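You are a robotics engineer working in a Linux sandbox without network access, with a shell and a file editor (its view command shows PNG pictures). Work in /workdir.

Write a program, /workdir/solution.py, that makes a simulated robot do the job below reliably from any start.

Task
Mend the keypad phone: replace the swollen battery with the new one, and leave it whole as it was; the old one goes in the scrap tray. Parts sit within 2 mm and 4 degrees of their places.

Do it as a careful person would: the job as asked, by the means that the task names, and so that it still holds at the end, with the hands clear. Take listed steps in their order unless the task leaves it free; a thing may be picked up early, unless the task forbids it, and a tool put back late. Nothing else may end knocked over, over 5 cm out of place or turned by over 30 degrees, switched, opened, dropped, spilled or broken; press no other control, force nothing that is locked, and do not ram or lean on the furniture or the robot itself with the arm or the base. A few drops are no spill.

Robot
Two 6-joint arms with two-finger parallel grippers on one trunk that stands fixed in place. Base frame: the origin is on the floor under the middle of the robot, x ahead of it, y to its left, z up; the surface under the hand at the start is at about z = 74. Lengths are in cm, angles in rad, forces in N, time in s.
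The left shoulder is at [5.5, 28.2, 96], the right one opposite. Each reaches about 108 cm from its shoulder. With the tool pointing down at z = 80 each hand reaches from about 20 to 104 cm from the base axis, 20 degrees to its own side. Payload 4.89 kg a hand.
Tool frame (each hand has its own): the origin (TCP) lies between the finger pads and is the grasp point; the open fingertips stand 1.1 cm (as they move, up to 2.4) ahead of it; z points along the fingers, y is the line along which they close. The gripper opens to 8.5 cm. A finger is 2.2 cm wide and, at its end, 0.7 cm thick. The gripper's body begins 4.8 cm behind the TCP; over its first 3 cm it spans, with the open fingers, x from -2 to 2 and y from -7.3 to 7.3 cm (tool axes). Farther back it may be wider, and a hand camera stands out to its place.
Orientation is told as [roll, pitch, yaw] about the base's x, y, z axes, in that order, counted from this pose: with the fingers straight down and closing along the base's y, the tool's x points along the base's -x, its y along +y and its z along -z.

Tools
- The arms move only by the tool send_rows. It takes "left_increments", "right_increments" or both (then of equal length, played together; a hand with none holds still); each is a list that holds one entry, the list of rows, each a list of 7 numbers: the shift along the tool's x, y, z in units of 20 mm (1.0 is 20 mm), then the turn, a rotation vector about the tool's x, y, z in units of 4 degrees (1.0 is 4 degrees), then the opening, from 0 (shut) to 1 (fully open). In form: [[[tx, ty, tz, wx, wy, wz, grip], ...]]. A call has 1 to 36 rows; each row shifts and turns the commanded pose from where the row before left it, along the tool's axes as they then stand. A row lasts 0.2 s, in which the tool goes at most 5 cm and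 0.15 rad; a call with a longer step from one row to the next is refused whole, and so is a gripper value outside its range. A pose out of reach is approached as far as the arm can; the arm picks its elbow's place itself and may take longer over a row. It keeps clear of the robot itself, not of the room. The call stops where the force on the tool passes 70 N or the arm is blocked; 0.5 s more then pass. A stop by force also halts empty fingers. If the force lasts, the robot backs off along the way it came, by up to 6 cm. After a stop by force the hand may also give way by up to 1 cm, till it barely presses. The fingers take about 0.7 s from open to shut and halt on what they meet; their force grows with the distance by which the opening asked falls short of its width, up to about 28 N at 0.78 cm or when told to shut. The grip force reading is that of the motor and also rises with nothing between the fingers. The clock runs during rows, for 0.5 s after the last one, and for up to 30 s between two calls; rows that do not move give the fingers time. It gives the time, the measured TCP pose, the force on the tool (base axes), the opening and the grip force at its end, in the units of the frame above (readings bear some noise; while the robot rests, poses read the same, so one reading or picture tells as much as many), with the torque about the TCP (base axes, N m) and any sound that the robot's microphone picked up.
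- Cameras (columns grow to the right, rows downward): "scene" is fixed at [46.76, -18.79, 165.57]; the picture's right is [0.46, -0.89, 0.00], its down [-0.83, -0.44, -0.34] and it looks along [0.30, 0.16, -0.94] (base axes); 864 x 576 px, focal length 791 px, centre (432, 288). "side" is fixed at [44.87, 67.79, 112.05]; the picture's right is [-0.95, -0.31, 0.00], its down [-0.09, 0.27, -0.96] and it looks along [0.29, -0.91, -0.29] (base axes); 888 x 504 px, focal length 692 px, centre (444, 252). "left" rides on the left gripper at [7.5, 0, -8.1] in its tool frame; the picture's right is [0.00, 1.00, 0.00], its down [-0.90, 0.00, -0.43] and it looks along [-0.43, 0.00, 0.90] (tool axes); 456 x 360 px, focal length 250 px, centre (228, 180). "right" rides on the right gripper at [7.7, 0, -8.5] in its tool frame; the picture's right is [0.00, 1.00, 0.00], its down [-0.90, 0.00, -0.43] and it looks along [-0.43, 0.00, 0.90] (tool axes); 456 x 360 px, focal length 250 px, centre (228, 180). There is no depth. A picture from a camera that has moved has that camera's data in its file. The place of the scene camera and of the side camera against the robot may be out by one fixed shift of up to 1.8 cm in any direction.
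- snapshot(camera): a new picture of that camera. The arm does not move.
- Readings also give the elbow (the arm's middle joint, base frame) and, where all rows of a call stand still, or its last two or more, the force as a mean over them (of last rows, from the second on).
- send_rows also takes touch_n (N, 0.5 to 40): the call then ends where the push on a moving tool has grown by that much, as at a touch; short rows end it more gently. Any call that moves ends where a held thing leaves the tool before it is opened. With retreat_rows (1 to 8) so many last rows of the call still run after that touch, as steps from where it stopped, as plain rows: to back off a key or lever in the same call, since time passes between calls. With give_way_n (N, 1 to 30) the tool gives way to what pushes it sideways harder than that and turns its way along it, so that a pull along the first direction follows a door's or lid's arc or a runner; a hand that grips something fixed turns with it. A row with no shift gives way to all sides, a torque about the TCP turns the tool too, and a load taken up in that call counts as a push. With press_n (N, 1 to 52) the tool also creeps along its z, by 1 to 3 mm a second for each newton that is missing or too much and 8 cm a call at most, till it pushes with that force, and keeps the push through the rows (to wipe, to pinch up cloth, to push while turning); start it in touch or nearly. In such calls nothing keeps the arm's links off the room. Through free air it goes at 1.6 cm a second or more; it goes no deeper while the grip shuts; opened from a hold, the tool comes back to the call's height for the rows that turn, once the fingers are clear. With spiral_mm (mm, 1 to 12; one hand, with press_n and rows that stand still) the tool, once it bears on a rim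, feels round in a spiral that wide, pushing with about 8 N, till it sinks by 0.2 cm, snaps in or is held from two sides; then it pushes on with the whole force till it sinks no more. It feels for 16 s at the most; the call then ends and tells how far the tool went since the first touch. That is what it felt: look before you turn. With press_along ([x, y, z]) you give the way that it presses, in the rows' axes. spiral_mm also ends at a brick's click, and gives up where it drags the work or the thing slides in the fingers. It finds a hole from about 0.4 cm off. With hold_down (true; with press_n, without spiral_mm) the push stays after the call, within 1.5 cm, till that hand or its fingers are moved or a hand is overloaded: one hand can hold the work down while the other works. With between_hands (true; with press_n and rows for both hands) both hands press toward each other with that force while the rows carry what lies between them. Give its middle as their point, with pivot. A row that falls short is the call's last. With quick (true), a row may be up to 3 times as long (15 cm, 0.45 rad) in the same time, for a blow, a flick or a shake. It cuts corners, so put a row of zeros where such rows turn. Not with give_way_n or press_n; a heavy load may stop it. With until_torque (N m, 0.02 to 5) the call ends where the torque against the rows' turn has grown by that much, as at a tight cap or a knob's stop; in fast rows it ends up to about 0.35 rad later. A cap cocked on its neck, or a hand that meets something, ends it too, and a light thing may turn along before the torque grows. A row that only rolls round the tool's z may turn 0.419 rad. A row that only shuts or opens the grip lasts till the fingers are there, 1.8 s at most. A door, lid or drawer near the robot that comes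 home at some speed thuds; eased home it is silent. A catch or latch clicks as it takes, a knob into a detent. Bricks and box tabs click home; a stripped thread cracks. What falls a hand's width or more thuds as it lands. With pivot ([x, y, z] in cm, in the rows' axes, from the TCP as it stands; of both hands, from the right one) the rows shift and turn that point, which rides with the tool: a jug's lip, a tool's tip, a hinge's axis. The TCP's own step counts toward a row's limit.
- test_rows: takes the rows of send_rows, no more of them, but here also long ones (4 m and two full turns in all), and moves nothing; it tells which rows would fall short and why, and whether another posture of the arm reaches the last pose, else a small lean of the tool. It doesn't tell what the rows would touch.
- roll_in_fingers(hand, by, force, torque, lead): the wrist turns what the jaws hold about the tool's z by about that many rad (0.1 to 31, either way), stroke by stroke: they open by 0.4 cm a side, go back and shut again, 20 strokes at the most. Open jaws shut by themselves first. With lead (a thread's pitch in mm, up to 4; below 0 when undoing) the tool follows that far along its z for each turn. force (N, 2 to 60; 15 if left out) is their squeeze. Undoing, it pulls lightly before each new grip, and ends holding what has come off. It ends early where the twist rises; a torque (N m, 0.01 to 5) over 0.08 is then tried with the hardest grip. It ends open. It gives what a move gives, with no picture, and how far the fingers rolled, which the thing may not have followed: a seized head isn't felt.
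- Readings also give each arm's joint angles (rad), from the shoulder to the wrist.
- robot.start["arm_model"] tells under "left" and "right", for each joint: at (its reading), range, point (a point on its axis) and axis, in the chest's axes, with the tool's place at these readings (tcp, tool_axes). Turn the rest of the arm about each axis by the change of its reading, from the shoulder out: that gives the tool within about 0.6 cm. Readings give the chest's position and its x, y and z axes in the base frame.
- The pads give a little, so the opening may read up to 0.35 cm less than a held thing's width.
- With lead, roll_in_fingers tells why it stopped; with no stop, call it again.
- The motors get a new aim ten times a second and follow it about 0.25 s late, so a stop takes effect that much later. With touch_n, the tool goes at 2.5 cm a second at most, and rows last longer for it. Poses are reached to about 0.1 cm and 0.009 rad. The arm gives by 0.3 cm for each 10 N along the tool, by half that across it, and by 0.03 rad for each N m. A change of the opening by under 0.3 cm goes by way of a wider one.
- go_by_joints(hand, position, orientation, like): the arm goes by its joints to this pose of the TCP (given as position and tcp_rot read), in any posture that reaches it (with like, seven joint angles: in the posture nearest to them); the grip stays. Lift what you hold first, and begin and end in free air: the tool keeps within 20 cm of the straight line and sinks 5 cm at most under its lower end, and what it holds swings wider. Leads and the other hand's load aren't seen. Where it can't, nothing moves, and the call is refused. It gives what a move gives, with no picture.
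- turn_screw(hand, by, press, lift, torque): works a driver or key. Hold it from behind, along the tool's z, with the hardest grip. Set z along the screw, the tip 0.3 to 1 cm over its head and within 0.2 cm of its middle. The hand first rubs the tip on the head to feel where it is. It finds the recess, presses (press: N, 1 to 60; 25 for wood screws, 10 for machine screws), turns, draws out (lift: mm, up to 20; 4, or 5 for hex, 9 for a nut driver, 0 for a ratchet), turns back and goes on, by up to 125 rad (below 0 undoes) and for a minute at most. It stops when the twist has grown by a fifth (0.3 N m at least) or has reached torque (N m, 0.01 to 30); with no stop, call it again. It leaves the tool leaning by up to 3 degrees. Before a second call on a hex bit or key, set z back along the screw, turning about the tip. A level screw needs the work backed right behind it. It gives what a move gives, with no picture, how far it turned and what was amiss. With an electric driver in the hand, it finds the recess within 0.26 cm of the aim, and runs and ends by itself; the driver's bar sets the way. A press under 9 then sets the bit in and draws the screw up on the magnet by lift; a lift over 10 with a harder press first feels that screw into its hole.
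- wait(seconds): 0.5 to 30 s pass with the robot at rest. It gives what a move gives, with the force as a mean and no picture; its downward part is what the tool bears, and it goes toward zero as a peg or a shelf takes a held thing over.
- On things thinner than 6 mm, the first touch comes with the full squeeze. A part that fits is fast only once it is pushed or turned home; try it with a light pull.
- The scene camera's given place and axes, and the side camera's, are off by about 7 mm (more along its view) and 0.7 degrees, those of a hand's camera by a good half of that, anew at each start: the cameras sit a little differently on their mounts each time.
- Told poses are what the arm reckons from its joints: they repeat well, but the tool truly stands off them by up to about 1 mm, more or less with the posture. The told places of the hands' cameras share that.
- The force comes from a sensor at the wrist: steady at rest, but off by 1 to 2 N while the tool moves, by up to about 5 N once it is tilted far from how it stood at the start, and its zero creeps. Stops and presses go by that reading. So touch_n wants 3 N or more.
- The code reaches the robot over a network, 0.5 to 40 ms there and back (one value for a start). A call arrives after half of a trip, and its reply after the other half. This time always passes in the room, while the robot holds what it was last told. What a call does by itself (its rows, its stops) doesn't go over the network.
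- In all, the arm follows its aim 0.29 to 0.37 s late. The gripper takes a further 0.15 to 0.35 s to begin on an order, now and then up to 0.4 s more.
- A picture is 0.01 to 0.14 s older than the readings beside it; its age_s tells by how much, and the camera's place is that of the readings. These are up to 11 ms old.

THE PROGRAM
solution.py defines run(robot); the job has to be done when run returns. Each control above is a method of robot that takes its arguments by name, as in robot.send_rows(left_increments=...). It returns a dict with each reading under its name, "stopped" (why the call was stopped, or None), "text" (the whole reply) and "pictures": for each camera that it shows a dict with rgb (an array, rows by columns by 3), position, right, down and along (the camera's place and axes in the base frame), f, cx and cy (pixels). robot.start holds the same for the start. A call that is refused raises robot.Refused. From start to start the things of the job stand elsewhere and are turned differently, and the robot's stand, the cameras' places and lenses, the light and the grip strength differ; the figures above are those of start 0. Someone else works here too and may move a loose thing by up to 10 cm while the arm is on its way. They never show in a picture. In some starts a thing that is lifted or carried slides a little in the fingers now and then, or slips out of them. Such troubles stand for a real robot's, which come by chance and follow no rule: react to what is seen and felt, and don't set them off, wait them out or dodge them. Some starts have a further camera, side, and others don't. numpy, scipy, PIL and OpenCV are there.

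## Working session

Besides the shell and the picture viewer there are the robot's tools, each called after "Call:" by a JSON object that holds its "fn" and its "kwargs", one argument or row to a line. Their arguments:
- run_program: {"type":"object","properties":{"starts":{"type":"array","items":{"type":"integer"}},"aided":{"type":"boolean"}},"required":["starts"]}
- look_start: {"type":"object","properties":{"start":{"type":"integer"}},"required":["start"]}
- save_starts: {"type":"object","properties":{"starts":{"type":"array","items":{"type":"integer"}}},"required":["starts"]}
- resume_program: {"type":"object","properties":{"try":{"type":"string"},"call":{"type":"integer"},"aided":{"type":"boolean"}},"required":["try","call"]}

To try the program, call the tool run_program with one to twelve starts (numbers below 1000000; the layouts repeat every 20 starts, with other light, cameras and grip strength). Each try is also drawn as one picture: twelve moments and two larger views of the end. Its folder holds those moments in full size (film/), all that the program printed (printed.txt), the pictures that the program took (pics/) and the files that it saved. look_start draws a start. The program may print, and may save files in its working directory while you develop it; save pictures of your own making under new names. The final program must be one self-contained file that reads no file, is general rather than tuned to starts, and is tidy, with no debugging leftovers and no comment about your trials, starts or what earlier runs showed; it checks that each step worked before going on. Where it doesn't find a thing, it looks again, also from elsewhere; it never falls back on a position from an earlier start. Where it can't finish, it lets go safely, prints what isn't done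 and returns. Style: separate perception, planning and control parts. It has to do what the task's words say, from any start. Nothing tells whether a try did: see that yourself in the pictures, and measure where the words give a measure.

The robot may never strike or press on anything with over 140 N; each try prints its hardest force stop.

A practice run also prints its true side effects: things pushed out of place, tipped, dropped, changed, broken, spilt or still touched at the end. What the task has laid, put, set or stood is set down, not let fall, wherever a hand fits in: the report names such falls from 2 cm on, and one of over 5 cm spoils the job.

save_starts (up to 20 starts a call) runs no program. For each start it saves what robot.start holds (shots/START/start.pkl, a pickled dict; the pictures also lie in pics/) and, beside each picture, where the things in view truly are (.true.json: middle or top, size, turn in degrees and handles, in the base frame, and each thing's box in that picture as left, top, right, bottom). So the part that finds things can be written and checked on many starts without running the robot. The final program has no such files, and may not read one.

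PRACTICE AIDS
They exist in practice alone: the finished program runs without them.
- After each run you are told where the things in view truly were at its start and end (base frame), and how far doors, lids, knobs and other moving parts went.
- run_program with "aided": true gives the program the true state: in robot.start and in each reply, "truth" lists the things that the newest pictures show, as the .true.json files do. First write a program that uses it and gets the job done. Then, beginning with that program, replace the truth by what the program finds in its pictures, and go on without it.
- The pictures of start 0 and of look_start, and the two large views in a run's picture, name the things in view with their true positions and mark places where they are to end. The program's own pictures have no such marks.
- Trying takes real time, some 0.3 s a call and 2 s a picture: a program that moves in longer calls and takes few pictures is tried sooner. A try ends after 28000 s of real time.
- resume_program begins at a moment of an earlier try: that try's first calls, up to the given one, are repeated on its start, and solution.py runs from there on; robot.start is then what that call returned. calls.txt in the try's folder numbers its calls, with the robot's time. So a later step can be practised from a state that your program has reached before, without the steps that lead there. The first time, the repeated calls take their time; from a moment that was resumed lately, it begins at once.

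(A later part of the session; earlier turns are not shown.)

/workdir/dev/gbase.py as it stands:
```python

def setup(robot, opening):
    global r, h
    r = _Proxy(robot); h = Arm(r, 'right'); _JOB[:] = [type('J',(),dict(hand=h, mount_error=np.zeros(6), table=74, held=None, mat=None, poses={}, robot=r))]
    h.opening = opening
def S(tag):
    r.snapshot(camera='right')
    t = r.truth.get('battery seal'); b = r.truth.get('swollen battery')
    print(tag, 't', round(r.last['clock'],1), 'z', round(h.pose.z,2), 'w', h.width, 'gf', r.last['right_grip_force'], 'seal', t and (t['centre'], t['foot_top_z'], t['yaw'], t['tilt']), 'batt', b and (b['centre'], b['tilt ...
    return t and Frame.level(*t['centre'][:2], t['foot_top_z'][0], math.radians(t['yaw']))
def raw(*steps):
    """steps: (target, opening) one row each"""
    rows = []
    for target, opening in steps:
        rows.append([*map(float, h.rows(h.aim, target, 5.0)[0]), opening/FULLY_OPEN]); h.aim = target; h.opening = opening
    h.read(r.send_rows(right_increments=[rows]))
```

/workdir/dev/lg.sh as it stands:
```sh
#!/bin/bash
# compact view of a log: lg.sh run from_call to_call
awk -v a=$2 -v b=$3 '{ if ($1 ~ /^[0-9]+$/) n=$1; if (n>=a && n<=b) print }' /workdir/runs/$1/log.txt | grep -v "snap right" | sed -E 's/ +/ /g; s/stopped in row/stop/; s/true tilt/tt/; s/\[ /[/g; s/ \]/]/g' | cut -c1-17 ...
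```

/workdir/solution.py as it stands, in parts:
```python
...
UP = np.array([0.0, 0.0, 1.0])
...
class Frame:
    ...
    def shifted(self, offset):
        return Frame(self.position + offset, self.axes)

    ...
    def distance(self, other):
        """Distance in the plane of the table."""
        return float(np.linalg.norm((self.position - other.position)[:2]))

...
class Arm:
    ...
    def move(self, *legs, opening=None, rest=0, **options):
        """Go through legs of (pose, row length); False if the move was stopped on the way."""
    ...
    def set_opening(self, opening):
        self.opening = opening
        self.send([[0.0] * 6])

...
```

Call:
{"fn": "run_program", "kwargs": {
  "starts": [19,15,6,2],
  "aided": true
}}

```text
start 19: the program ran to its end; ended at 261 s after 146 calls; force stops 0; side effects: none; picture: runs/048_start19/film.png
truly, at the start (base frame, cm): keypad phone middle [65.7, -10.3, 75.0], turned -141.0 degrees; new battery middle [59.1, 5.2, 75.6], turned -119.0 degrees; yellow back cover middle [64.6, -11.2, 75.5], turned -141.0 degrees; scrap top [67.5, -27.0, 74.4], turned -90.0 degrees; tool housing middle [70.5, 20.0, 79.0], turned -90.0 degrees; collet middle [57.5, 20.0, 75.1], turned -90.0 degrees; battery board middle [59.1, 5.2, 74.6], turned -119.0 degrees; nose piece middle [51.2, 20.0, 75.6], turned -90.0 degrees; knurled chuck nut middle [64.0, 23.5, 75.3], turned -90.0 degrees; winding rod middle [70.6, 26.9, 79.2], turned -90.0 degrees; grey parts board middle [61.0, 23.5, 75.4], turned -90.0 degrees; chuck body middle [57.5, 27.0, 75.4], turned -90.0 degrees; ball bearing middle [51.2, 27.0, 75.5], turned -90.0 degrees; scrap tray middle [67.5, -27.0, 75.2], turned -90.0 degrees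; leaflet middle [90.1, -18.2, 87.3], turned -77.0 degrees; leaflet middle [88.4, 38.5, 87.3], turned -90.0 degrees
truly, at the end (base frame, cm): keypad phone middle [63.5, -11.4, 75.0], turned -143.0 degrees; new battery middle [62.3, -12.3, 75.3], turned -143.0 degrees; yellow back cover middle [62.3, -12.2, 75.5], turned -144.0 degrees; swollen battery middle [67.4, -27.0, 74.7], turned 90.0 degrees; scrap top [67.5, -27.0, 74.4], turned -90.0 degrees; scrap tray middle [67.5, -27.0, 75.2], turned -90.0 degrees; battery board middle [59.1, 5.2, 74.6], turned -119.0 degrees; leaflet middle [90.1, -18.2, 87.3], turned -77.0 degrees; grey parts board middle [61.0, 53.5, 74.6], turned -90.0 degrees; tool housing middle [70.5, 20.0, 79.0], turned -90.0 degrees; gearbox middle [70.5, 50.0, 76.6], turned -90.0 degrees; ball bearing middle [51.2, 27.0, 75.5], turned -90.0 degrees; collet middle [57.5, 20.0, 75.1], turned -90.0 degrees; nose piece middle [51.2, 20.0, 75.6], turned -90.0 degrees; chuck body middle [57.5, 27.0, 75.4], turned -90.0 degrees; knurled chuck nut middle [64.0, 23.5, 75.3], turned -90.0 degrees
The phone has its new battery and is closed; the old one is in the scrap tray.

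start 15: the program ran to its end; ended at 323 s after 208 calls; force stops 0; side effects: kp seal is still touched; picture: runs/048_start15/film.png
truly, at the start (base frame, cm): keypad phone middle [58.2, -9.8, 75.0], turned -159.0 degrees; new battery middle [63.6, 9.1, 75.6], turned -122.0 degrees; yellow back cover middle [56.9, -10.3, 75.5], turned -159.0 degrees; scrap top [62.5, -22.0, 74.4], turned -90.0 degrees; tool housing middle [65.5, 25.0, 79.0], turned -90.0 degrees; battery board middle [63.6, 9.1, 74.6], turned -122.0 degrees; winding rod middle [65.6, 31.9, 79.2], turned -90.0 degrees; knurled chuck nut middle [59.0, 28.5, 75.3], turned -90.0 degrees; collet middle [52.5, 25.0, 75.1], turned -90.0 degrees; grey parts board middle [56.0, 28.5, 75.4], turned -90.0 degrees; nose piece middle [46.2, 25.0, 75.6], turned -90.0 degrees; chuck body middle [52.5, 32.0, 75.4], turned -90.0 degrees; scrap tray middle [62.5, -22.0, 75.2], turned -90.0 degrees; leaflet middle [87.6, -10.4, 87.3], turned -91.0 degrees; ball bearing middle [46.2, 32.0, 75.5], turned -90.0 degrees; leaflet middle [83.4, 43.5, 87.3], turned -90.0 degrees
truly, at the end (base frame, cm): keypad phone middle [55.1, -3.5, 75.0], turned -171.0 degrees; new battery middle [63.6, 9.1, 75.6], turned -122.0 degrees; battery seal middle [52.5, -0.8, 89.8], turned 111.0 degrees; yellow back cover middle [50.9, 3.1, 74.5], turned -158.0 degrees; swollen battery middle [54.7, -3.5, 75.5], turned 103.0 degrees; scrap top [62.5, -22.0, 74.4], turned -90.0 degrees; battery board middle [63.6, 9.1, 74.6], turned -122.0 degrees; scrap tray middle [62.5, -22.0, 75.2], turned -90.0 degrees; collet middle [52.5, 25.0, 75.1], turned -90.0 degrees; nose piece middle [46.2, 25.0, 75.6],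 turned -90.0 degrees; tool housing middle [65.5, 25.0, 79.0], turned -90.0 degrees; ball bearing middle [46.2, 32.0, 75.5], turned -90.0 degrees; chuck body middle [52.5, 32.0, 75.4], turned -90.0 degrees; knurled chuck nut middle [59.0, 28.5, 75.3], turned -90.0 degrees; grey parts board middle [56.0, 28.5, 75.4], turned -90.0 degrees; winding rod middle [65.6, 31.9, 79.2], turned -90.0 degrees
Trying again: a finger met something beside the phone.
Trying again: the phone could not be measured.
Trying again: the seal slipped from the fingers.
Stopped at taking the seal off the old battery: it failed too often.
Not done: taking the seal off the old battery; putting the old battery in the scrap tray; fitting the new battery; fitting the seal; fitting the back cover.

start 6: the program ran to its end; ended at 232 s after 138 calls; force stops 0; side effects: none; picture: runs/048_start6/film.png
truly, at the start (base frame, cm): keypad phone middle [63.0, -2.6, 75.0], turned -145.0 degrees; new battery middle [50.6, 15.1, 75.6], turned -127.0 degrees; yellow back cover middle [61.9, -3.4, 75.5], turned -145.0 degrees; scrap top [62.5, -17.0, 74.4], turned -90.0 degrees; scrap tray middle [62.5, -17.0, 75.2], turned -90.0 degrees; tool housing middle [65.5, 30.0, 79.0], turned -90.0 degrees; battery board middle [50.6, 15.1, 74.6], turned -127.0 degrees; collet middle [52.5, 30.0, 75.1], turned -90.0 degrees; nose piece middle [46.2, 30.0, 75.6], turned -90.0 degrees; knurled chuck nut middle [59.0, 33.5, 75.3], turned -90.0 degrees; winding rod middle [65.6, 36.9, 79.2], turned -90.0 degrees; grey parts board middle [56.0, 33.5, 75.4], turned -90.0 degrees; chuck body middle [52.5, 37.0, 75.4], turned -90.0 degrees; ball bearing middle [46.2, 37.0, 75.5], turned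 -90.0 degrees; leaflet middle [84.6, 2.8, 87.3], turned -79.0 degrees
truly, at the end (base frame, cm): keypad phone middle [61.9, -2.3, 75.0], turned -151.0 degrees; new battery middle [60.7, -2.9, 75.3], turned -151.0 degrees; yellow back cover middle [60.7, -3.0, 75.5], turned -151.0 degrees; swollen battery middle [62.5, -17.0, 74.7], turned 90.0 degrees; scrap top [62.5, -17.0, 74.4], turned -90.0 degrees; scrap tray middle [62.5, -17.0, 75.2], turned -90.0 degrees; leaflet middle [84.6, 2.8, 87.3], turned -79.0 degrees; battery board middle [50.6, 15.1, 74.6], turned -127.0 degrees; ball bearing middle [46.2, 37.0, 75.5], turned -90.0 degrees; chuck body middle [52.5, 37.0, 75.4], turned -90.0 degrees; grey parts board middle [56.0, 63.5, 74.6], turned -90.0 degrees; winding rod middle [65.6, 36.9, 79.2], turned -90.0 degrees; gearbox middle [65.5, 60.0, 76.6], turned -90.0 degrees; nose piece middle [46.2, 30.0, 75.6], turned -90.0 degrees; grey parts board middle [56.0, 33.5, 75.4], turned -90.0 degrees; knurled chuck nut middle [59.0, 33.5, 75.3], turned -90.0 degrees
The phone has its new battery and is closed; the old one is in the scrap tray.

start 2: the program ran to its end; ended at 147 s after 87 calls; force stops 0; side effects: none; picture: runs/048_start2/film.png
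truly, at the start (base frame, cm): keypad phone middle [73.6, 3.0, 75.0], turned -120.0 degrees; new battery middle [77.2, 19.8, 75.6], turned -119.0 degrees; yellow back cover middle [72.9, 1.8, 75.5], turned -120.0 degrees; scrap top [77.5, -12.0, 74.4], turned -90.0 degrees; nose piece middle [61.2, 35.0, 75.6], turned -90.0 degrees; ball bearing middle [61.2, 42.0, 75.5], turned -90.0 degrees; chuck body middle [67.5, 42.0, 75.4], turned -90.0 degrees; tool housing middle [80.5, 35.0, 79.0], turned -90.0 degrees; grey parts board middle [71.0, 38.5, 75.4], turned -90.0 degrees; knurled chuck nut middle [74.0, 38.5, 75.3], turned -90.0 degrees; winding rod middle [80.6, 41.9, 79.2], turned -90.0 degrees; battery board middle [77.2, 19.8, 74.6], turned -119.0 degrees; scrap tray middle [77.5, -12.0, 75.2], turned -90.0 degrees
truly, at the end (base frame, cm): keypad phone middle [73.7, 3.0, 75.0], turned -120.0 degrees; new battery middle [77.2, 19.8, 75.6], turned -119.0 degrees; battery seal middle [62.5, 6.1, 75.5], turned 149.0 degrees; yellow back cover middle [62.5, 6.2, 74.5], turned -120.0 degrees; swollen battery middle [77.5, -11.9, 74.7], turned 90.0 degrees; scrap top [77.5, -12.0, 74.4], turned -90.0 degrees; battery board middle [77.2, 19.8, 74.6], turned -119.0 degrees; tool housing middle [80.5, 35.0, 79.0], turned -90.0 degrees; collet middle [67.5, 35.0, 75.1], turned -90.0 degrees; knurled chuck nut middle [74.0, 38.5, 75.3], turned -90.0 degrees; grey parts board middle [71.0, 38.5, 75.4], turned -90.0 degrees; nose piece middle [61.2, 35.0, 75.6], turned -90.0 degrees; winding rod middle [80.6, 41.9, 79.2], turned -90.0 degrees; chuck body middle [67.5, 42.0, 75.4], turned -90.0 degrees; ball bearing middle [61.2, 42.0, 75.5], turned -90.0 degrees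; leaflet middle [100.6, -2.6, 87.3], turned -88.0 degrees
Trying again: the right arm fell short of a pose.
Trying again: the right arm fell short of a pose.
Trying again: the right arm fell short of a pose.
Trying again: the right arm fell short of a pose.
Trying again: the right arm fell short of a pose.
Trying again: the right arm fell short of a pose.
Trying again: the right arm fell short of a pose.
Trying again: the right arm fell short of a pose.
Trying again: the right arm fell short of a pose.
Trying again: the right arm fell short of a pose.
Stopped at fitting the new battery: it failed too often.
Not done: fitting the new battery; fitting the seal; fitting the back cover.
The hands could not be withdrawn all the way: the right arm fell short of a pose.
```

```bash
cd /workdir; ls runs | tail -5; dev/lg.sh 048_start15 33 100
```

```text
047_start1
048_start15
048_start19
048_start2
048_start6
 33 [62.8] r n=4 p=[56.84 -10.3 81.02] F=[0.2 1.1 -0.2] w=8.53 gf=0.1 
 find seal: [56.96 -10.26 75.02] yaw -158.9 tilt 0.0 ERR [-0.07 -0.01 0.02] +0.1 tt 0 q=[1.0]
 find back cover: [51.6 -1.19 74.02] yaw -159.2 tilt 0.0 ERR [-0.01 -0.01 0.02] -0.2 tt 0 q=[1.0]
 find phone: [56.93 -10.27 74.02] yaw -159.0 tilt 0.0 ERR [0.04 -0.06 0.02] +0.0 tt 0 q=[1.0]
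take_from_clips seal
 35 [67.3] l n=18 p=[66.61 -3.36 87.26] F=[1. 1.4 0.6] w=0.19 gf=0.0 
 36 [68.9] l n=5 p=[63.62 -7.1 79.3] F=[1.6 0.8 0.8] w=0.19 gf=0.0 
 find phone: [56.94 -10.27 74.02] yaw -159.0 tilt 0.0 ERR [0.04 -0.05 0.02] +0.0 tt 0 q=[0.98]
 38 [71.7] l n=14 touch_n p=[63.66 -7.04 78.64] F=[1. 0.7 1.3] w=0.19 gf=0.0 stop 11 TOUCH
 39 [73.4] l n=5 press_n,press_along,hold_down p=[63.71 -7.07 78.64] F=[2.4 -0.8 9.1] w=0.11 gf=0.1 
take seal
 40 [76.0] r n=10 touch_n p=[56.88 -10.27 77.45] F=[0.2 -0.1 0.3] w=5.51 gf=0.2 
 41 [78.1] r n=1 p=[56.83 -10.27 77.55] F=[-0.3 0.5 2.5] w=3.83 gf=33.7 heard: pop
 42 [80.1] r n=6 p=[56.85 -10.29 77.6] F=[-0.5 0. 3.2] w=3.83 gf=35.4 
 43 [82.1] r n=1 p=[56.82 -10.3 77.62] F=[0.1 0.6 -0.1] w=5.51 gf=0.0 
 44 [83.1] r n=2 p=[56.89 -10.3 81.] F=[0.5 0.2 -0.1] w=5.51 gf=0.0 
 45 [85.0] l n=6 p=[66.64 -3.33 86.89] F=[1.3 0.8 0.4] w=1.0 gf=0.0 
 46 [89.3] l n=18 p=[45.07 51.98 102.2] F=[0.8 -1.3 -0.4] w=1.0 gf=0.1 
free_old_battery
 47 [91.0] r n=2 p=[56.93 -10.27 80.98] F=[0.2 0.3 -0.6] w=8.53 gf=0.1 
 find seal: [56.96 -10.28 75.02] yaw -159.4 tilt 0.0 ERR [-0.06 0.01 -0.08] -0.4 tt 0 q=[0.97]
 find back cover: [51.61 -1.19 74.02] yaw -159.2 tilt 0.0 ERR [-0.01 -0.01 0.02] -0.2 tt 0 q=[1.0]
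 find phone: [56.93 -10.28 74.02] yaw -159.0 tilt 0.0 ERR [0.05 -0.05 0.02] -0.0 tt 0 q=[1.0]
take seal
 49 [93.9] r n=10 touch_n p=[57.02 -10.26 77.45] F=[0.1 0.2 0.2] w=5.51 gf=0.1 
 50 [96.3] r n=1 p=[56.97 -10.25 77.54] F=[-0.1 0.2 0.6] w=3.75 gf=35.5 
lay_seal_across
 51 [100.8] r n=16 p=[56.92 -10.27 77.77] F=[-0.7 0.5 1.8] w=3.73 gf=34.8 
 52 [102.6] r n=1 p=[56.91 -10.28 77.77] F=[0.1 0.4 0.] w=5.51 gf=0.1 
 53 [103.7] r n=2 p=[56.98 -10.28 80.88] F=[0.3 0.5 -0.6] w=5.51 gf=0.0 
free_old_battery
 54 [105.4] r n=2 p=[56.98 -10.29 80.98] F=[0.4 0.9 -0.5] w=8.53 gf=0.0 
 find seal: [56.94 -10.27 75.22] yaw 110.4 tilt 0.0 ERR [0.01 -0.05 0.02] -0.6 tt 0 q=[1.0]
 find back cover: [51.63 -1.16 74.02] yaw -159.2 tilt 0.0 ERR [-0.05 -0.03 0.02] -0.2 tt 0 q=[1.0]
 find phone: [56.94 -10.27 74.02] yaw -159.5 tilt 0.0 ERR [0.03 -0.05 0.02] -0.5 tt 0 q=[1.0]
lift_seal_off
 56 [108.8] r n=13 p=[56.98 -10.28 81.] F=[0.3 0.7 -0.2] w=7.53 gf=0.1 
 57 [112.1] r n=13 touch_n p=[56.95 -10.27 76.18] F=[0.6 0.2 0.1] w=7.53 gf=0.1 
 58 [114.1] r n=1 p=[56.95 -10.28 76.18] F=[0.6 0.4 0.3] w=6.29 gf=7.3 
 59 [115.1] r n=9 p=[56.94 -10.28 76.7] F=[0.6 0.5 0.4] w=7.48 gf=0.1 stop 3 the held thing left the tool; the commanded pose is now the measured one
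 60 [119.8] r n=29 touch_n p=[53.3 -3.8 76.39] F=[-0.3 0.9 0.3] w=6.13 gf=0.0 stop 21 TOUCH
 61 [121.1] r n=1 p=[53.29 -3.89 76.36] F=[0.3 0.2 0.1] w=7.48 gf=0.1 
 62 [122.3] r n=3 p=[53.32 -3.87 80.95] F=[0.4 0.2 -0.4] w=7.48 gf=0.0 
free_old_battery
 63 [123.6] r n=3 p=[56.95 -10.3 80.99] F=[-0.1 0.8 0.] w=8.48 gf=0.1 
 find old battery: None q=[0.0, 0.0]
 65 [127.1] r n=13 p=[51.61 -1.17 80.94] F=[0.1 0.3 -0.3] w=8.48 gf=0.1 
 find seal: [53.6 -3.35 75.07] yaw 108.4 tilt 0.0 ERR [0.36 -0.02 -0.13] -0.6 tt 0 q=[0.81, 0.49, 0.81]
 67 [128.3] r n=2 p=[53.59 -3.35 81.04] F=[0.3 0.9 -0.4] w=8.48 gf=0.1 
 find seal: [53.71 -3.7 75.27] yaw 108.5 tilt 0.5 ERR [0. -0.01 0.07] -0.5 tt 0 q=[0.5, 1.0]
 find back cover: None (true [50.0, 2.4, 74.5] -159.0 t0) q=[0.0, 0.0, 0.0, 0.0]
 find phone: [53.71 -3.73 74.02] yaw -171.4 tilt 0.0 ERR [0.01 0.01 0.02] -0.4 tt 0 q=[0.62, 1.0]
take seal
 69 [131.4] r n=10 touch_n p=[53.73 -3.71 77.66] F=[0.7 0.2 0.4] w=5.48 gf=0.0 
 70 [133.6] r n=1 p=[53.72 -3.73 77.72] F=[0.5 0.3 -0.3] w=3.81 gf=36.2 
lay_seal_across
 71 [136.1] r n=6 p=[53.71 -3.83 77.76] F=[0.7 0.6 -0.1] w=3.67 gf=35.4 
 72 [137.4] r n=1 p=[53.71 -3.83 77.72] F=[0.7 0.6 -0.3] w=5.51 gf=0.0 
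 73 [138.5] r n=2 p=[53.68 -3.84 80.93] F=[0.5 0.6 -0.6] w=5.51 gf=0.0 
free_old_battery
 74 [139.5] r n=2 p=[53.69 -3.71 81.07] F=[0.8 0. -0.4] w=8.53 gf=0.1 
 find seal: [53.68 -3.64 75.22] yaw 98.5 tilt 0.0 ERR [0.17 -0. 0.02] -0.5 tt 0 q=[0.81, 0.5, 1.0]
 find back cover: None (true [50.0, 2.4, 74.5] -159.0 t0) q=[]
 find phone: [53.71 -3.72 74.02] yaw -171.3 tilt 0.0 ERR [0.01 -0. 0.02] -0.3 tt 0 q=[1.0]
lift_seal_off
 76 [143.0] r n=13 p=[53.67 -3.72 81.05] F=[0.5 0.2 0.] w=7.53 gf=0.0 
 77 [146.5] r n=13 touch_n p=[53.71 -3.75 76.44] F=[0.1 0.1 1.2] w=7.53 gf=0.2 stop 13 TOUCH
## Trying again: a finger met something beside the phone.
let_go
 78 [147.7] r n=3 p=[53.69 -3.78 81.04] F=[0.1 0.1 -0.1] w=7.53 gf=0.0 
free_old_battery
 79 [149.4] r n=2 p=[53.7 -3.66 81.03] F=[0.2 0. -0.3] w=8.53 gf=0.1 
 find old battery: None q=[0.0, 0.0]
 81 [153.0] r n=13 p=[53.68 -3.64 81.03] F=[0.1 0.2 -0.3] w=8.53 gf=0.0 
 find seal: [53.68 -3.77 75.22] yaw 98.3 tilt 0.0 ERR [0.03 0.01 0.02] -0.7 tt 0 q=[1.0]
 find back cover: None (true [50.0, 2.5, 74.5] -159.0 t0) q=[]
 find phone: None (true [55.1, -3.5, 75.0] -171.0 t0) q=[0.35, 0.67, 0.36, 0.66]
 83 [156.7] r n=13 p=[53.71 -3.71 81.02] F=[0.2 0.8 -0.2] w=8.53 gf=0.0 
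 find phone: None (true [55.1, -3.5, 75.0] -171.0 t0) q=[0.54, 0.54, 0.54, 0.54]
search phone
 85 [158.7] r n=5 p=[56.73 -3.71 94.03] F=[0.5 0.9 -0.3] w=8.53 gf=0.0 
 find phone: None (true [55.1, -3.5, 75.0] -171.0 t0) q=[0.59, 0.59, 0.59, 0.59]
 87 [160.3] r n=3 p=[64.72 -3.73 93.97] F=[-0.3 0.5 -0.1] w=8.53 gf=0.1 
 find phone: None (true [55.1, -3.5, 75.0] -171.0 t0) q=[0.49, 0.5, 0.49, 0.5]
 89 [163.5] r n=11 p=[53.75 -3.72 93.96] F=[0.2 0.9 -0.2] w=8.53 gf=0.0 
 find phone: None (true [55.1, -3.5, 75.0] -171.0 t0) q=[0.59, 0.59, 0.59, 0.59]
 91 [166.6] r n=11 p=[50.49 2.55 94.03] F=[0.2 0.1 -0.2] w=8.53 gf=0.0 
 find phone: None (true [55.1, -3.5, 75.0] -171.0 t0) q=[0.57, 0.57, 0.4, 0.57]
 93 [168.9] r n=6 p=[50.51 -15.33 93.94] F=[0.3 0.8 -0.1] w=8.53 gf=0.0 
 find phone: None (true [55.1, -3.5, 75.0] -171.0 t0) q=[0.53, 0.53, 0.35, 0.44]
 95 [171.1] r n=6 p=[58.32 2.52 93.99] F=[0.3 0.1 0.] w=8.53 gf=0.0 
 find phone: None (true [55.1, -3.5, 75.0] -171.0 t0) q=[0.59, 0.59, 0.37, 0.46]
 97 [173.4] r n=6 p=[58.34 -15.29 94.03] F=[0.2 0.7 0.2] w=8.53 gf=0.1 
 find phone: [53.83 -3.73 74.02] yaw -171.3 tilt 0.0 ERR [-0.11 0.03 0.02] -0.3 tt 0 q=[0.61, 0.6]
 99 [175.4] r n=6 p=[53.81 -3.74 81.01] F=[0.7 0.1 0.] w=8.53 gf=0.1 
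 find phone: None (true [55.1, -3.5, 75.0] -171.0 t0) q=[0.54, 0.54, 0.54, 0.54]
search phone
```

```bash
cd /workdir; dev/lg.sh 048_start19 38 100 | grep -v "^ [0-9]* \[[0-9.]*\] l"; echo ======; dev/lg.sh 048_start2 68 80
```

```text
take seal
 40 [76.5] r n=10 touch_n p=[64.54 -11.04 77.39] F=[-0.1 -0.6 0.4] w=5.47 gf=0.1 
 41 [78.5] r n=1 p=[64.56 -11.08 77.47] F=[-2.2 -1.3 4.9] w=3.72 gf=39.9 heard: pop
 42 [81.9] r n=6 p=[64.56 -11.09 77.49] F=[-0.4 -0.3 1.1] w=3.72 gf=39.6 
 43 [83.1] r n=1 p=[64.53 -11.08 77.39] F=[-0.1 0.2 -0.1] w=5.47 gf=0.0 
 44 [84.1] r n=2 p=[64.61 -11.07 80.86] F=[0. -0.7 -0.2] w=5.47 gf=0.1 
free_old_battery
 47 [92.4] r n=2 p=[64.61 -11.1 81.04] F=[-0.7 -0.5 -0.6] w=8.52 gf=0.0 
 find seal: [64.64 -11.02 74.99] yaw -141.8 tilt 0.0 ERR [-0.15 -0.12 -0.11] +0.2 tt 0 q=[0.67, 0.49, 0.94]
 find back cover: [52.6 -18.48 73.99] yaw -141.0 tilt 0.0 ERR [-0.01 -0.01 -0.01] +0.0 tt 0 q=[1.0]
 find phone: [64.61 -11.08 73.99] yaw -141.6 tilt 0.0 ERR [-0.06 -0.06 -0.01] +0.4 tt 0 q=[1.0]
take seal
 49 [95.3] r n=10 touch_n p=[64.63 -11.06 77.53] F=[-0.8 0. 0.2] w=5.52 gf=0.0 
 50 [97.3] r n=1 p=[64.62 -11.07 77.54] F=[-0.4 -0.6 0.6] w=3.79 gf=40.6 
lay_seal_across
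 51 [102.0] r n=16 p=[64.54 -11.05 77.78] F=[-1.6 -2.1 5.] w=3.77 gf=39.3 
 52 [103.3] r n=1 p=[64.6 -11.03 77.55] F=[0.2 -0.2 0.6] w=5.57 gf=0.1 
 53 [104.3] r n=2 p=[64.57 -11.06 80.84] F=[-0.1 -0.5 -0.9] w=5.57 gf=0.1 
free_old_battery
 54 [105.3] r n=2 p=[64.57 -11.04 80.96] F=[0.2 -0.7 -0.2] w=8.52 gf=0.0 
 find seal: [64.59 -11.02 75.19] yaw 128.4 tilt 0.0 ERR [0.07 -0.05 -0.01] +0.4 tt 0 q=[1.0]
 find back cover: [52.63 -18.49 73.99] yaw -141.2 tilt 0.0 ERR [-0.03 0.01 -0.01] -0.2 tt 0 q=[0.76, 0.67, 0.97]
 find phone: [64.61 -11.05 73.99] yaw -142.0 tilt 0.0 ERR [-0.02 -0. -0.01] +0.0 tt 0 q=[1.0]
lift_seal_off
 56 [108.8] r n=13 p=[64.57 -11.04 80.94] F=[0.6 -0.4 0.] w=7.51 gf=0.0 
 57 [112.0] r n=13 touch_n p=[64.6 -11.02 76.13] F=[0.1 0. -0.1] w=7.51 gf=0.1 
 58 [113.5] r n=1 p=[64.59 -11.07 76.13] F=[-0.5 -0.3 -0.4] w=6.19 gf=7.3 
 59 [114.5] r n=11 p=[64.58 -11.08 76.59] F=[0. -0.1 -0.7] w=6.41 gf=0.0 stop 3 the held thing left the tool; the commanded pose is now the measured one
 60 [122.3] r n=36 touch_n p=[52.62 -18.55 76.29] F=[0.1 0.3 0.6] w=6.07 gf=0.0 
 61 [123.3] r n=2 touch_n p=[52.63 -18.55 76.05] F=[-0.7 -0.1 0.5] w=6.07 gf=0.1 
 62 [124.5] r n=1 p=[52.63 -18.55 76.05] F=[-1. -0.3 0.2] w=7.49 gf=0.0 
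 63 [125.8] r n=3 p=[52.6 -18.56 81.05] F=[-0.4 -0.4 -0.2] w=7.49 gf=0.0 
free_old_battery
 64 [127.6] r n=5 p=[64.54 -10.95 81.01] F=[0. -0.6 -0.8] w=8.47 gf=0.1 
 find old battery: None q=[0.0, 0.0]
 66 [130.9] r n=13 p=[52.62 -18.54 81.02] F=[0.4 0.2 -0.3] w=8.47 gf=0.2 
 find seal: [62.44 -12.1 75.19] yaw 127.4 tilt 0.0 ERR [0.06 -0.09 -0.01] +0.4 tt 0 q=[1.0]
 68 [132.7] r n=4 p=[62.39 -12.08 80.98] F=[-0.5 -0.4 0.3] w=8.47 gf=0.0 
 find seal: [62.39 -12.09 75.19] yaw 127.6 tilt 0.0 ERR [0.09 -0.05 -0.01] +0.6 tt 0 q=[1.0]
 find back cover: [51.31 -20.06 73.99] yaw -134.5 tilt 0.0 ERR [-0.03 -0.02 -0.01] +0.5 tt 0 q=[0.79, 0.72, 0.98]
 find phone: [62.43 -12.1 73.99] yaw -143.1 tilt 0.0 ERR [0.01 -0.07 -0.01] -0.1 tt 0 q=[1.0]
lift_seal_off
 70 [136.1] r n=13 p=[62.4 -12.09 80.98] F=[-0.3 0. -0.1] w=7.49 gf=0.0 
 71 [139.3] r n=13 touch_n p=[62.43 -12.08 76.17] F=[0.2 0.2 0.1] w=7.49 gf=0.0 
 72 [140.8] r n=1 p=[62.44 -12.09 76.17] F=[0.2 0.3 0.7] w=6.31 gf=11.4 
 73 [141.8] r n=10 p=[62.4 -12.12 76.81] F=[0.6 -0.8 -0.8] w=5.95 gf=1.0 stop 3 the held thing left the tool; the commanded pose is now the measured one
 74 [149.6] r n=36 touch_n p=[51.28 -20.08 76.1] F=[0.2 0. -0.1] w=6.07 gf=0.0 
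 75 [150.4] r n=1 touch_n p=[51.28 -20.09 75.97] F=[-0.7 -0.4 -0.1] w=6.07 gf=0.1 
 76 [151.7] r n=1 p=[51.28 -20.09 75.97] F=[-0.7 -0.2 -0.1] w=7.56 gf=0.1 
 77 [152.9] r n=3 p=[51.26 -20.1 80.93] F=[-0.6 -1. -0.2] w=7.56 gf=0.1 
free_old_battery
 78 [154.5] r n=5 p=[62.42 -12.02 80.89] F=[-0.5 -0.4 -0.6] w=8.52 gf=0.1 
 find old battery: None q=[]
 80 [157.7] r n=12 p=[51.31 -20.05 80.98] F=[-0.6 0.1 -0.2] w=8.52 gf=0.1 
 find seal: [62.4 -12.09 75.19] yaw 121.4 tilt 0.0 ERR [0.04 -0.14 -0.01] +0.4 tt 0 q=[1.0]
 82 [159.5] r n=5 p=[62.37 -12.06 80.96] F=[-0.8 -0.1 0.] w=8.52 gf=0.1 
 find seal: [62.31 -12.13 75.19] yaw 120.7 tilt 0.0 ERR [0.06 -0.05 -0.01] -0.3 tt 0 q=[1.0]
 find back cover: [49.94 -22.11 73.99] yaw -127.0 tilt 0.0 ERR [-0.01 0.04 -0.01] -0.0 tt 0 q=[0.78, 0.71, 0.99]
 find phone: [62.34 -12.16 73.99] yaw -143.2 tilt 0.0 ERR [-0.02 -0.09 -0.01] -0.2 tt 0 q=[1.0]
lift_seal_off
 84 [163.0] r n=13 p=[62.34 -12.17 80.95] F=[-0.1 -0.5 -0.3] w=7.51 gf=0.1 
 85 [166.2] r n=13 touch_n p=[62.31 -12.18 76.15] F=[0.2 0.4 0.3] w=7.51 gf=0.1 
 86 [167.4] r n=1 p=[62.32 -12.18 76.17] F=[-0.1 0. 3.2] w=6.17 gf=10.1 
 87 [170.3] r n=11 p=[49.94 -22.26 78.72] F=[-0.4 0.2 -0.7] w=6.07 gf=0.9 
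 88 [172.6] r n=9 touch_n p=[49.85 -22.1 76.22] F=[0.1 -0.3 -0.2] w=6.07 gf=0.2 stop 9 the held thing left the tool; the commanded pose is now the measured one
 89 [173.9] r n=1 p=[49.86 -22.1 76.21] F=[-0.6 -0.5 -0.2] w=7.56 gf=0.1 
 90 [175.1] r n=3 p=[49.88 -22.09 81.03] F=[-0.2 -0.4 -0.2] w=7.56 gf=0.0 
free_old_battery
 91 [176.7] r n=5 p=[62.32 -12.12 80.96] F=[-0.4 -0.4 0.] w=8.52 gf=0.1 
 find old battery: [62.37 -12.07 75.19] yaw 125.8 tilt 0.0 ERR [-0.01 -0.08 -0.01] -0.2 tt 0 q=[1.0]
 find seal: None q=[]
scrap_old_battery
 93 [177.9] r n=2 p=[62.35 -12.1 80.94] F=[-0.2 -0.3 -0.1] w=8.52 gf=0.1 
 find old battery: [62.37 -12.06 75.19] yaw 125.7 tilt 0.0 ERR [-0.01 -0.08 -0.01] -0.3 tt 0 q=[1.0]
take old battery
 95 [180.8] r n=11 touch_n p=[62.4 -12.05 77.29] F=[-0.3 -0.5 0.4] w=6.65 gf=0.0 
 96 [182.8] r n=1 p=[62.41 -12.07 77.3] F=[-0.2 -0.4 -0.3] w=5.59 gf=39.2 
 97 [185.9] r n=12 p=[69.57 -26.73 79.05] F=[-0.6 0. 0.3] w=5.59 gf=39.7 
 find scrap tray: [67.46 -26.94 73.99] yaw 0.0 tilt 0.0 ERR [-0.06 -0.04 -0.01] +0.0 tt 0 q=[1.0]
lower
 99 [187.2] r n=3 p=[67.46 -26.92 79.02] F=[0.5 -0.4 -0.2] w=5.59 gf=38.9 
 100 [190.4] r n=16 touch_n p=[67.5 -26.93 76.51] F=[-0.2 0.2 0.2] w=5.59 gf=39.5 stop 13 TOUCH
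 -> lower 0.010061471219557916 
======
 68 [123.5] r n=1 p=[73.02 1.82 77.31] F=[0. -0.1 0.8] w=5.6 gf=25.6 
 69 [126.4] r n=11 p=[78.92 -11.88 79.05] F=[0.3 0.2 -0.2] w=5.6 gf=25.7 
 find scrap tray: [77.54 -11.94 74.02] yaw -0.0 tilt 0.0 ERR [-0.06 0.04 0.02] -0.0 tt 0 q=[1.0]
lower
 71 [127.6] r n=2 p=[77.48 -11.91 79.02] F=[0.5 0. -0.2] w=5.6 gf=25.3 
 72 [131.1] r n=16 touch_n p=[77.5 -11.93 76.53] F=[0.1 0.1 1.3] w=5.6 gf=26.1 stop 15 TOUCH
 -> lower 0.019968800148490118 
 73 [132.4] r n=1 p=[77.5 -11.93 76.53] F=[0.2 0. 0.6] w=6.6 gf=0.0 
 74 [133.7] r n=3 p=[77.46 -11.93 81.] F=[0.6 0. 0.1] w=6.6 gf=0.0 
scrap_old_battery
 75 [135.4] r n=2 p=[77.57 -11.96 81.03] F=[0.1 -0.1 -0.5] w=8.52 gf=0.0 
 find old battery: [77.56 -11.84 74.42] yaw 90.1 tilt 0.0 ERR [0.06 -0.06 0.02] +0.1 tt 0 q=[1.0]
 find scrap tray: [77.55 -11.96 74.02] yaw -0.0 tilt 0.0 ERR [-0.04 0.05 0.02] -0.0 tt 0 q=[1.0]
fit new battery
 77 [138.2] r n=10 p=[77.49 16.28 80.95] F=[0.3 -0.1 0.9] w=8.52 gf=0.0 
## Trying again: the right arm fell short of a pose.
let_go
fit new battery
 78 [139.1] r n=3 p=[77.38 16.48 80.97] F=[0.3 -0.3 0.1] w=8.52 gf=0.0 
## Trying again: the right arm fell short of a pose.
let_go
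fit new battery
 79 [140.0] r n=3 p=[77.33 16.67 80.96] F=[-0.1 -0.3 -0.1] w=8.52 gf=0.0 
## Trying again: the right arm fell short of a pose.
let_go
fit new battery
 80 [140.8] r n=2 p=[77.27 16.83 80.95] F=[0.1 0.1 0.3] w=8.52 gf=0.0 
## Trying again: the right arm fell short of a pose.
let_go
fit new battery
```

```bash
cd /workdir; dev/lg.sh 048_start15 128 175 | grep -v "find phone: None" | cut -c1-150; echo =====; dev/lg.sh 048_start6 54 66; echo ====; dev/lg.sh 048_start2 54 66
```

```text
 129 [210.1] r n=6 p=[58.4 2.61 93.98] F=[0.6 0.3 -0.1] w=8.53 gf=0.1 
 131 [212.4] r n=6 p=[58.43 -15.27 93.99] F=[0.4 0.9 -0.1] w=8.53 gf=0.0 
 find phone: [53.84 -3.71 74.02] yaw -171.3 tilt 0.0 ERR [-0.12 0.01 0.02] -0.3 tt 0 q=[0.62, 0.62]
 133 [214.3] r n=6 p=[53.85 -3.74 80.95] F=[0.6 0.3 0.1] w=8.53 gf=0.1 
search phone
 135 [216.2] r n=5 p=[56.89 -3.72 94.] F=[0.1 0.7 -0.1] w=8.53 gf=0.0 
 137 [217.8] r n=3 p=[64.82 -3.7 93.99] F=[0.2 0.2 -0.2] w=8.53 gf=0.0 
 139 [221.0] r n=11 p=[53.88 -3.68 93.98] F=[0.8 0.2 -0.2] w=8.53 gf=0.0 
 141 [224.2] r n=11 p=[50.52 2.56 94.01] F=[0.6 0.4 -0.2] w=8.53 gf=0.0 
 143 [226.3] r n=6 p=[50.5 -15.34 93.96] F=[0.5 0.6 -0.3] w=8.53 gf=0.0 
 145 [228.5] r n=6 p=[58.33 2.56 93.94] F=[0.1 0.5 -0.5] w=8.53 gf=0.1 
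 147 [230.7] r n=6 p=[58.31 -15.29 94.] F=[0.4 0.9 -0.3] w=8.53 gf=0.1 
 find phone: [53.84 -3.71 74.02] yaw -171.3 tilt 0.0 ERR [-0.12 0.01 0.02] -0.3 tt 0 q=[0.6, 0.6]
## Trying again: the phone could not be measured.
let_go
free_old_battery
 149 [232.7] r n=6 p=[53.69 -3.63 81.01] F=[0.7 0.2 0.4] w=8.53 gf=0.1 
 find old battery: None q=[0.0, 0.0]
 151 [236.2] r n=13 p=[53.67 -3.73 80.97] F=[0.6 0.3 0.1] w=8.53 gf=0.0 
 find seal: [53.67 -3.57 75.27] yaw 98.4 tilt 4.7 ERR [0.23 -0. 0.07] -0.6 tt 0 q=[0.81, 0.5, 1.0]
 find back cover: None (true [50.0, 2.5, 74.5] -159.0 t0) q=[]
 find phone: [53.7 -3.7 74.02] yaw -171.4 tilt 0.0 ERR [0.02 -0.02 0.02] -0.4 tt 0 q=[1.0]
lift_seal_off
 153 [239.6] r n=13 p=[53.76 -3.73 80.96] F=[0.4 1. -0.4] w=7.53 gf=0.0 
 154 [242.9] r n=13 touch_n p=[53.75 -3.79 76.13] F=[0.6 0.5 -0.3] w=7.53 gf=0.0 
 155 [245.0] r n=1 p=[53.74 -3.79 76.17] F=[0.9 0.6 -0.3] w=6.29 gf=7.2 
 156 [246.2] r n=5 p=[53.71 -3.81 77.85] F=[0.6 0.4 -0.3] w=6.08 gf=0.6 stop 4 the held thing left the tool; the commanded pose is now the measured on
 157 [247.6] r n=12 touch_n p=[53.35 -3.32 77.6] F=[0. 0.5 0.3] w=6.05 gf=0.2 stop 4 TOUCH
 158 [248.9] r n=1 p=[53.36 -3.32 77.6] F=[0.3 0.7 0.3] w=7.56 gf=0.1 
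 159 [249.9] r n=2 p=[53.29 -3.36 81.02] F=[0.3 0.8 -0.6] w=7.56 gf=0.1 
free_old_battery
 160 [251.0] r n=2 p=[53.71 -3.55 81.02] F=[0.2 0.9 0.1] w=8.53 gf=0.1 
 find old battery: None q=[0.0, 0.0]
 162 [254.1] r n=11 p=[51.59 -1.04 81.] F=[0.9 0.4 -0.2] w=8.53 gf=0.1 
 find seal: [53.35 -3.13 75.83] yaw 99.7 tilt 15.2 ERR [0.16 -0.08 0.83] -1.3 tt 12 q=[0.43, 0.44, 0.42, 1.0]
 164 [255.5] r n=3 p=[53.33 -3.13 81.03] F=[0.6 0.6 -0.4] w=8.53 gf=0.1 
 find seal: [53.37 -3.25 75.86] yaw 100.5 tilt 11.1 ERR [0.04 -0.08 0.86] -0.5 tt 12 q=[0.47, 0.6, 0.4, 1.0]
 find back cover: None (true [50.0, 2.6, 74.5] -159.0 t0) q=[]
 find phone: [53.66 -3.64 74.02] yaw -171.4 tilt 0.0 ERR [0.04 -0.09 0.02] -0.4 tt 0 q=[1.0]
take seal
 166 [258.2] r n=9 touch_n p=[52.96 -3.04 78.21] F=[1.1 1.3 -0.2] w=5.51 gf=0.0 
 167 [259.7] r n=1 p=[52.94 -3.04 78.26] F=[0.3 1.2 2.2] w=2.13 gf=34.8 
lower
 168 [261.3] r n=5 p=[51.71 -1.12 80.02] F=[0.4 0.4 -0.3] w=2.13 gf=35.1 
 169 [263.3] r n=16 touch_n p=[51.61 -1.11 78.43] F=[0.7 1. 0.4] w=2.13 gf=34.8 stop 7 TOUCH
 -> lower 0.9211773378309402 
 170 [264.8] r n=1 p=[51.59 -1.11 78.42] F=[0.4 0.6 0.] w=8.53 gf=0.0 
 171 [265.8] r n=2 p=[51.68 -1.12 80.96] F=[0.4 0.8 -0.7] w=8.53 gf=0.0 
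free_old_battery
 172 [268.7] r n=11 p=[53.36 -3.3 80.96] F=[0.2 0.8 -0.3] w=8.53 gf=0.0 
 find old battery: [54.45 -3.51 75.22] yaw 100.1 tilt 0.0 ERR [-0.02 -0.04 0.02] -0.9 tt 0 q=[1.0]
 find seal: [51.78 -1.12 75.63] yaw 109.4 tilt 9.1 ERR [-0.05 -0.07 0.63] +0.4 tt 8 q=[0.53, 0.46, 0.99]
 174 [271.9] r n=12 p=[51.76 -1.18 81.] F=[0.6 0.5 0.1] w=8.53 gf=0.0 
 find seal: [51.81 -1.23 75.61] yaw 109.3 tilt 5.5 ERR [-0.15 -0.06 0.61] +0.3 tt 8 q=[0.54, 0.5, 1.0]
 find back cover: None (true [50.0, 2.6, 74.5] -159.0 t0) q=[]
 find phone: [53.69 -3.66 74.02] yaw -171.4 tilt 0.0 ERR [0.02 -0.07 0.02] -0.4 tt 0 q=[0.71, 0.73]
take seal
=====
 54 [101.0] r n=2 p=[61.87 -3.29 81.] F=[-0.3 0. 1.1] w=8.52 gf=0.1 
 find seal: [61.75 -3.26 75.21] yaw 123.7 tilt 0.0 ERR [0.06 0.02 0.01] -0.3 tt 0 q=[1.0]
 find back cover: [48.27 -7.36 74.01] yaw -145.3 tilt 0.0 ERR [0. -0.04 0.01] -0.3 tt 0 q=[0.68, 0.55, 0.97]
 find phone: [61.74 -3.27 74.01] yaw -146.0 tilt 0.0 ERR [0.07 -0.07 0.01] +0.0 tt 0 q=[1.0]
lift_seal_off
 56 [104.5] r n=13 p=[61.79 -3.31 80.97] F=[-0.5 -0.2 0.8] w=7.51 gf=0.1 
 57 [107.7] r n=13 touch_n p=[61.73 -3.28 76.17] F=[-0.1 -0.1 0.9] w=7.51 gf=0.0 
 58 [109.1] r n=1 p=[61.71 -3.3 76.15] F=[0.2 -0.1 0.5] w=6.28 gf=8.4 
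 59 [110.1] r n=11 p=[61.71 -3.32 76.77] F=[-0.3 -0.2 0.1] w=6.01 gf=0.2 stop 3 the held thing left the tool; the commanded pose is now the measured one
 60 [113.1] r n=36 touch_n p=[57.88 -4.44 76.63] F=[-0.8 0. 0.1] w=6.08 gf=0.0 stop 12 TOUCH
 61 [114.3] r n=1 p=[57.89 -4.43 76.63] F=[-0.8 0. 0.4] w=7.47 gf=0.0 
 62 [115.5] r n=3 p=[57.88 -4.42 80.99] F=[-0.2 -0.1 0.7] w=7.47 gf=0.0 
free_old_battery
 63 [116.8] r n=3 p=[61.75 -3.23 80.98] F=[-0.7 -0.9 0.3] w=8.48 gf=0.0 
 find old battery: None q=[0.0, 0.0]
 65 [120.2] r n=13 p=[48.34 -7.32 81.08] F=[0.2 0.4 0.6] w=8.48 gf=0.1 
 find seal: [60.9 -2.83 75.21] yaw 105.5 tilt 0.0 ERR [0.05 -0.12 0.01] +1.5 tt 0 q=[0.95]
====
 54 [101.9] r n=2 p=[73.03 1.78 80.93] F=[0.1 0.1 -0.7] w=8.52 gf=0.1 
 find seal: [73.03 1.85 75.22] yaw 149.6 tilt 0.0 ERR [-0. -0.06 0.02] -0.4 tt 0 q=[1.0]
 find back cover: [62.6 6.3 74.02] yaw -120.3 tilt 0.0 ERR [-0.14 0.03 0.02] -0.3 tt 0 q=[1.0]
 find phone: [73.04 1.8 74.02] yaw -120.2 tilt 0.0 ERR [-0.03 0.02 0.02] -0.2 tt 0 q=[1.0]
lift_seal_off
 56 [105.4] r n=13 p=[73.04 1.87 80.94] F=[0.1 -0.3 0.2] w=7.52 gf=0.0 
 57 [108.5] r n=12 touch_n p=[73.04 1.91 76.11] F=[0.3 0. 0.5] w=7.52 gf=0.0 
 58 [110.0] r n=1 p=[73.04 1.91 76.11] F=[0.3 0.2 0.6] w=6.28 gf=7.5 
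 59 [112.5] r n=9 p=[62.63 6.25 78.78] F=[0.2 0.1 -0.5] w=6.04 gf=0.5 
 60 [113.5] r n=9 touch_n p=[62.63 6.27 78.5] F=[0.4 0.3 0.] w=6.4 gf=0.0 stop 3 the held thing left the tool; the commanded pose is now the measured one
 61 [114.8] r n=1 p=[62.63 6.26 78.49] F=[0.4 0. 0.3] w=7.48 gf=0.0 
 62 [115.9] r n=2 p=[62.65 6.26 80.99] F=[0.3 0.3 0.] w=7.48 gf=0.1 
free_old_battery
 63 [117.4] r n=4 p=[73.05 1.87 80.99] F=[0.2 0.4 0.2] w=8.48 gf=0.1 
 find old battery: [73.04 1.87 75.22] yaw 149.9 tilt 0.0 ERR [0. -0.08 0.02] -0.1 tt 0 q=[1.0]
 find seal: [63.04 5.89 75.07] yaw 149.3 tilt 0.0 ERR [-0.57 -0.1 0.07] +0.3 tt 0 q=[0.91]
scrap_old_battery
 65 [118.6] r n=2 p=[73.04 1.89 81.] F=[0.2 0.5 0.5] w=8.48 gf=0.1 
 find old battery: [73.02 1.87 75.22] yaw 150.4 tilt 0.0 ERR [0.02 -0.07 0.02] +0.4 tt 0 q=[1.0]
take old battery
```

```bash
cd /workdir; cat > dev/g3.py <<'E'
def run(robot):
    setup(robot, 7.5)
    s0 = S('start')
    start = h.aim
    side = start.axes[:,1]
    for asked in (6.2, 6.25, 6.15, 6.2, 6.1):
        h.set_opening(asked); w = h.width, r.last['right_grip_force']
        ok = h.move((start.shifted(2.6*UP), 1.0), (start.shifted(2.6*UP + 6*side), 2.0), (start.shifted(2.6*UP), 2.0)); S(f'{asked} {w} up {ok}')
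        ok = h.move((start.shifted(2.5*UP), 0.03)); S(f'   wait {ok}')
        ok = h.move((start, 0.4)); h.set_opening(7.5); s = S(f'   down {ok}')
        h.move((start, 0.4))
        if s.distance(s0) > 0.5 or s.z > s0.z+0.2: return
E
cat src/*.py dev/trace.py dev/gbase.py dev/g3.py > solution.py
```

```text
(no output)
```

Call:
{"fn": "resume_program", "kwargs": {
  "try": "048_start19",
  "call": 57,
  "aided": true
}}

```text
start 19: the program ran to its end; ended at 158 s after 46 calls; force stops 0; side effects: none; picture: runs/049_start19/film.png
truly, at the start (base frame, cm): keypad phone middle [65.7, -10.3, 75.0], turned -141.0 degrees; new battery middle [59.1, 5.2, 75.6], turned -119.0 degrees; yellow back cover middle [64.6, -11.2, 75.5], turned -141.0 degrees; scrap top [67.5, -27.0, 74.4], turned -90.0 degrees; tool housing middle [70.5, 20.0, 79.0], turned -90.0 degrees; collet middle [57.5, 20.0, 75.1], turned -90.0 degrees; battery board middle [59.1, 5.2, 74.6], turned -119.0 degrees; nose piece middle [51.2, 20.0, 75.6], turned -90.0 degrees; knurled chuck nut middle [64.0, 23.5, 75.3], turned -90.0 degrees; winding rod middle [70.6, 26.9, 79.2], turned -90.0 degrees; grey parts board middle [61.0, 23.5, 75.4], turned -90.0 degrees; chuck body middle [57.5, 27.0, 75.4], turned -90.0 degrees; ball bearing middle [51.2, 27.0, 75.5], turned -90.0 degrees; scrap tray middle [67.5, -27.0, 75.2], turned -90.0 degrees; leaflet middle [90.1, -18.2, 87.3], turned -77.0 degrees; leaflet middle [88.4, 38.5, 87.3], turned -90.0 degrees
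truly, at the end (base frame, cm): keypad phone middle [65.7, -10.2, 75.0], turned -142.0 degrees; new battery middle [59.1, 5.2, 75.6], turned -119.0 degrees; battery seal middle [64.6, -11.1, 75.6], turned 128.0 degrees; yellow back cover middle [52.6, -18.5, 74.5], turned -141.0 degrees; scrap top [67.5, -27.0, 74.4], turned -90.0 degrees; scrap tray middle [67.5, -27.0, 75.2], turned -90.0 degrees; battery board middle [59.1, 5.2, 74.6], turned -119.0 degrees; leaflet middle [90.1, -18.2, 87.3], turned -77.0 degrees; tool housing middle [70.5, 20.0, 79.0], turned -90.0 degrees; collet middle [57.5, 20.0, 75.1], turned -90.0 degrees; grey parts board middle [61.0, 53.5, 74.6], turned -90.0 degrees; nose piece middle [51.2, 20.0, 75.6], turned -90.0 degrees; knurled chuck nut middle [64.0, 23.5, 75.3], turned -90.0 degrees; grey parts board middle [61.0, 23.5, 75.4], turned -90.0 degrees; gearbox middle [70.5, 50.0, 76.6], turned -90.0 degrees; ball bearing middle [51.2, 27.0, 75.5], turned -90.0 degrees
start t 112.0 z 76.13 w 7.51 gf 0.0 seal ([64.6, -11.1, 75.6], [75.2, 76.1], 128.0, 0) batt None 
6.2 (6.29, 1.7) up True t 115.7 z 78.7 w 6.24 gf 0.6 seal ([64.6, -11.1, 78.0], [77.5, 78.5], 128.0, 1) batt ([64.5, -11.0, 75.5], 0) 
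   wait True t 117.0 z 78.6 w 6.24 gf 0.3 seal ([64.6, -11.1, 77.9], [77.4, 78.4], 128.0, 1) batt ([64.5, -11.0, 75.5], 0) 
   down True t 120.3 z 76.11 w 7.56 gf 0.0 seal ([64.6, -11.1, 75.6], [75.2, 76.1], 128.0, 0) batt None 
6.25 (6.29, 0.2) up True t 124.8 z 78.71 w 6.29 gf 0.8 seal ([64.5, -11.1, 77.6], [77.2, 78.1], 128.0, 0) batt ([64.5, -11.0, 75.5], 0) 
   wait True t 126.3 z 78.63 w 6.29 gf 0.6 seal ([64.5, -11.0, 77.5], [77.1, 78.0], 128.0, 0) batt ([64.5, -11.0, 75.5], 0) 
   down True t 129.5 z 76.18 w 7.56 gf 0.1 seal ([64.6, -11.1, 75.6], [75.2, 76.1], 128.0, 0) batt None 
6.15 (6.19, 0.7) up True t 134.1 z 78.72 w 6.19 gf 0.1 seal ([64.5, -11.1, 78.3], [77.8, 78.8], 128.0, 1) batt ([64.5, -11.0, 75.5], 0) 
   wait True t 135.5 z 78.61 w 6.19 gf 0.6 seal ([64.5, -11.1, 78.2], [77.7, 78.6], 128.0, 1) batt ([64.5, -11.0, 75.5], 0) 
   down True t 138.8 z 76.15 w 7.51 gf 0.0 seal ([64.6, -11.1, 75.6], [75.2, 76.1], 128.0, 0) batt None 
6.2 (6.24, 0.4) up True t 143.3 z 78.7 w 6.24 gf 0.6 seal ([64.5, -11.1, 78.2], [77.7, 78.7], 128.0, 0) batt ([64.5, -11.0, 75.5], 0) 
   wait True t 144.6 z 78.6 w 6.24 gf 0.4 seal ([64.5, -11.1, 78.1], [77.6, 78.6], 128.0, 0) batt ([64.5, -11.0, 75.5], 0) 
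   down True t 147.8 z 76.06 w 7.51 gf 0.1 seal ([64.6, -11.1, 75.6], [75.2, 76.1], 128.0, 0) batt None 
6.1 (6.17, 0.4) up True t 152.3 z 78.71 w 6.17 gf 0.8 seal ([64.6, -11.1, 78.3], [77.8, 78.8], 128.0, 1) batt ([64.5, -11.0, 75.5], 0) 
   wait True t 153.8 z 78.6 w 6.17 gf 0.6 seal ([64.5, -11.1, 78.2], [77.7, 78.7], 128.0, 0) batt ([64.5, -11.0, 75.5], 0) 
   down True t 157.1 z 76.1 w 7.56 gf 0.1 seal ([64.6, -11.1, 75.6], [75.2, 76.1], 128.0, 0) batt None
```

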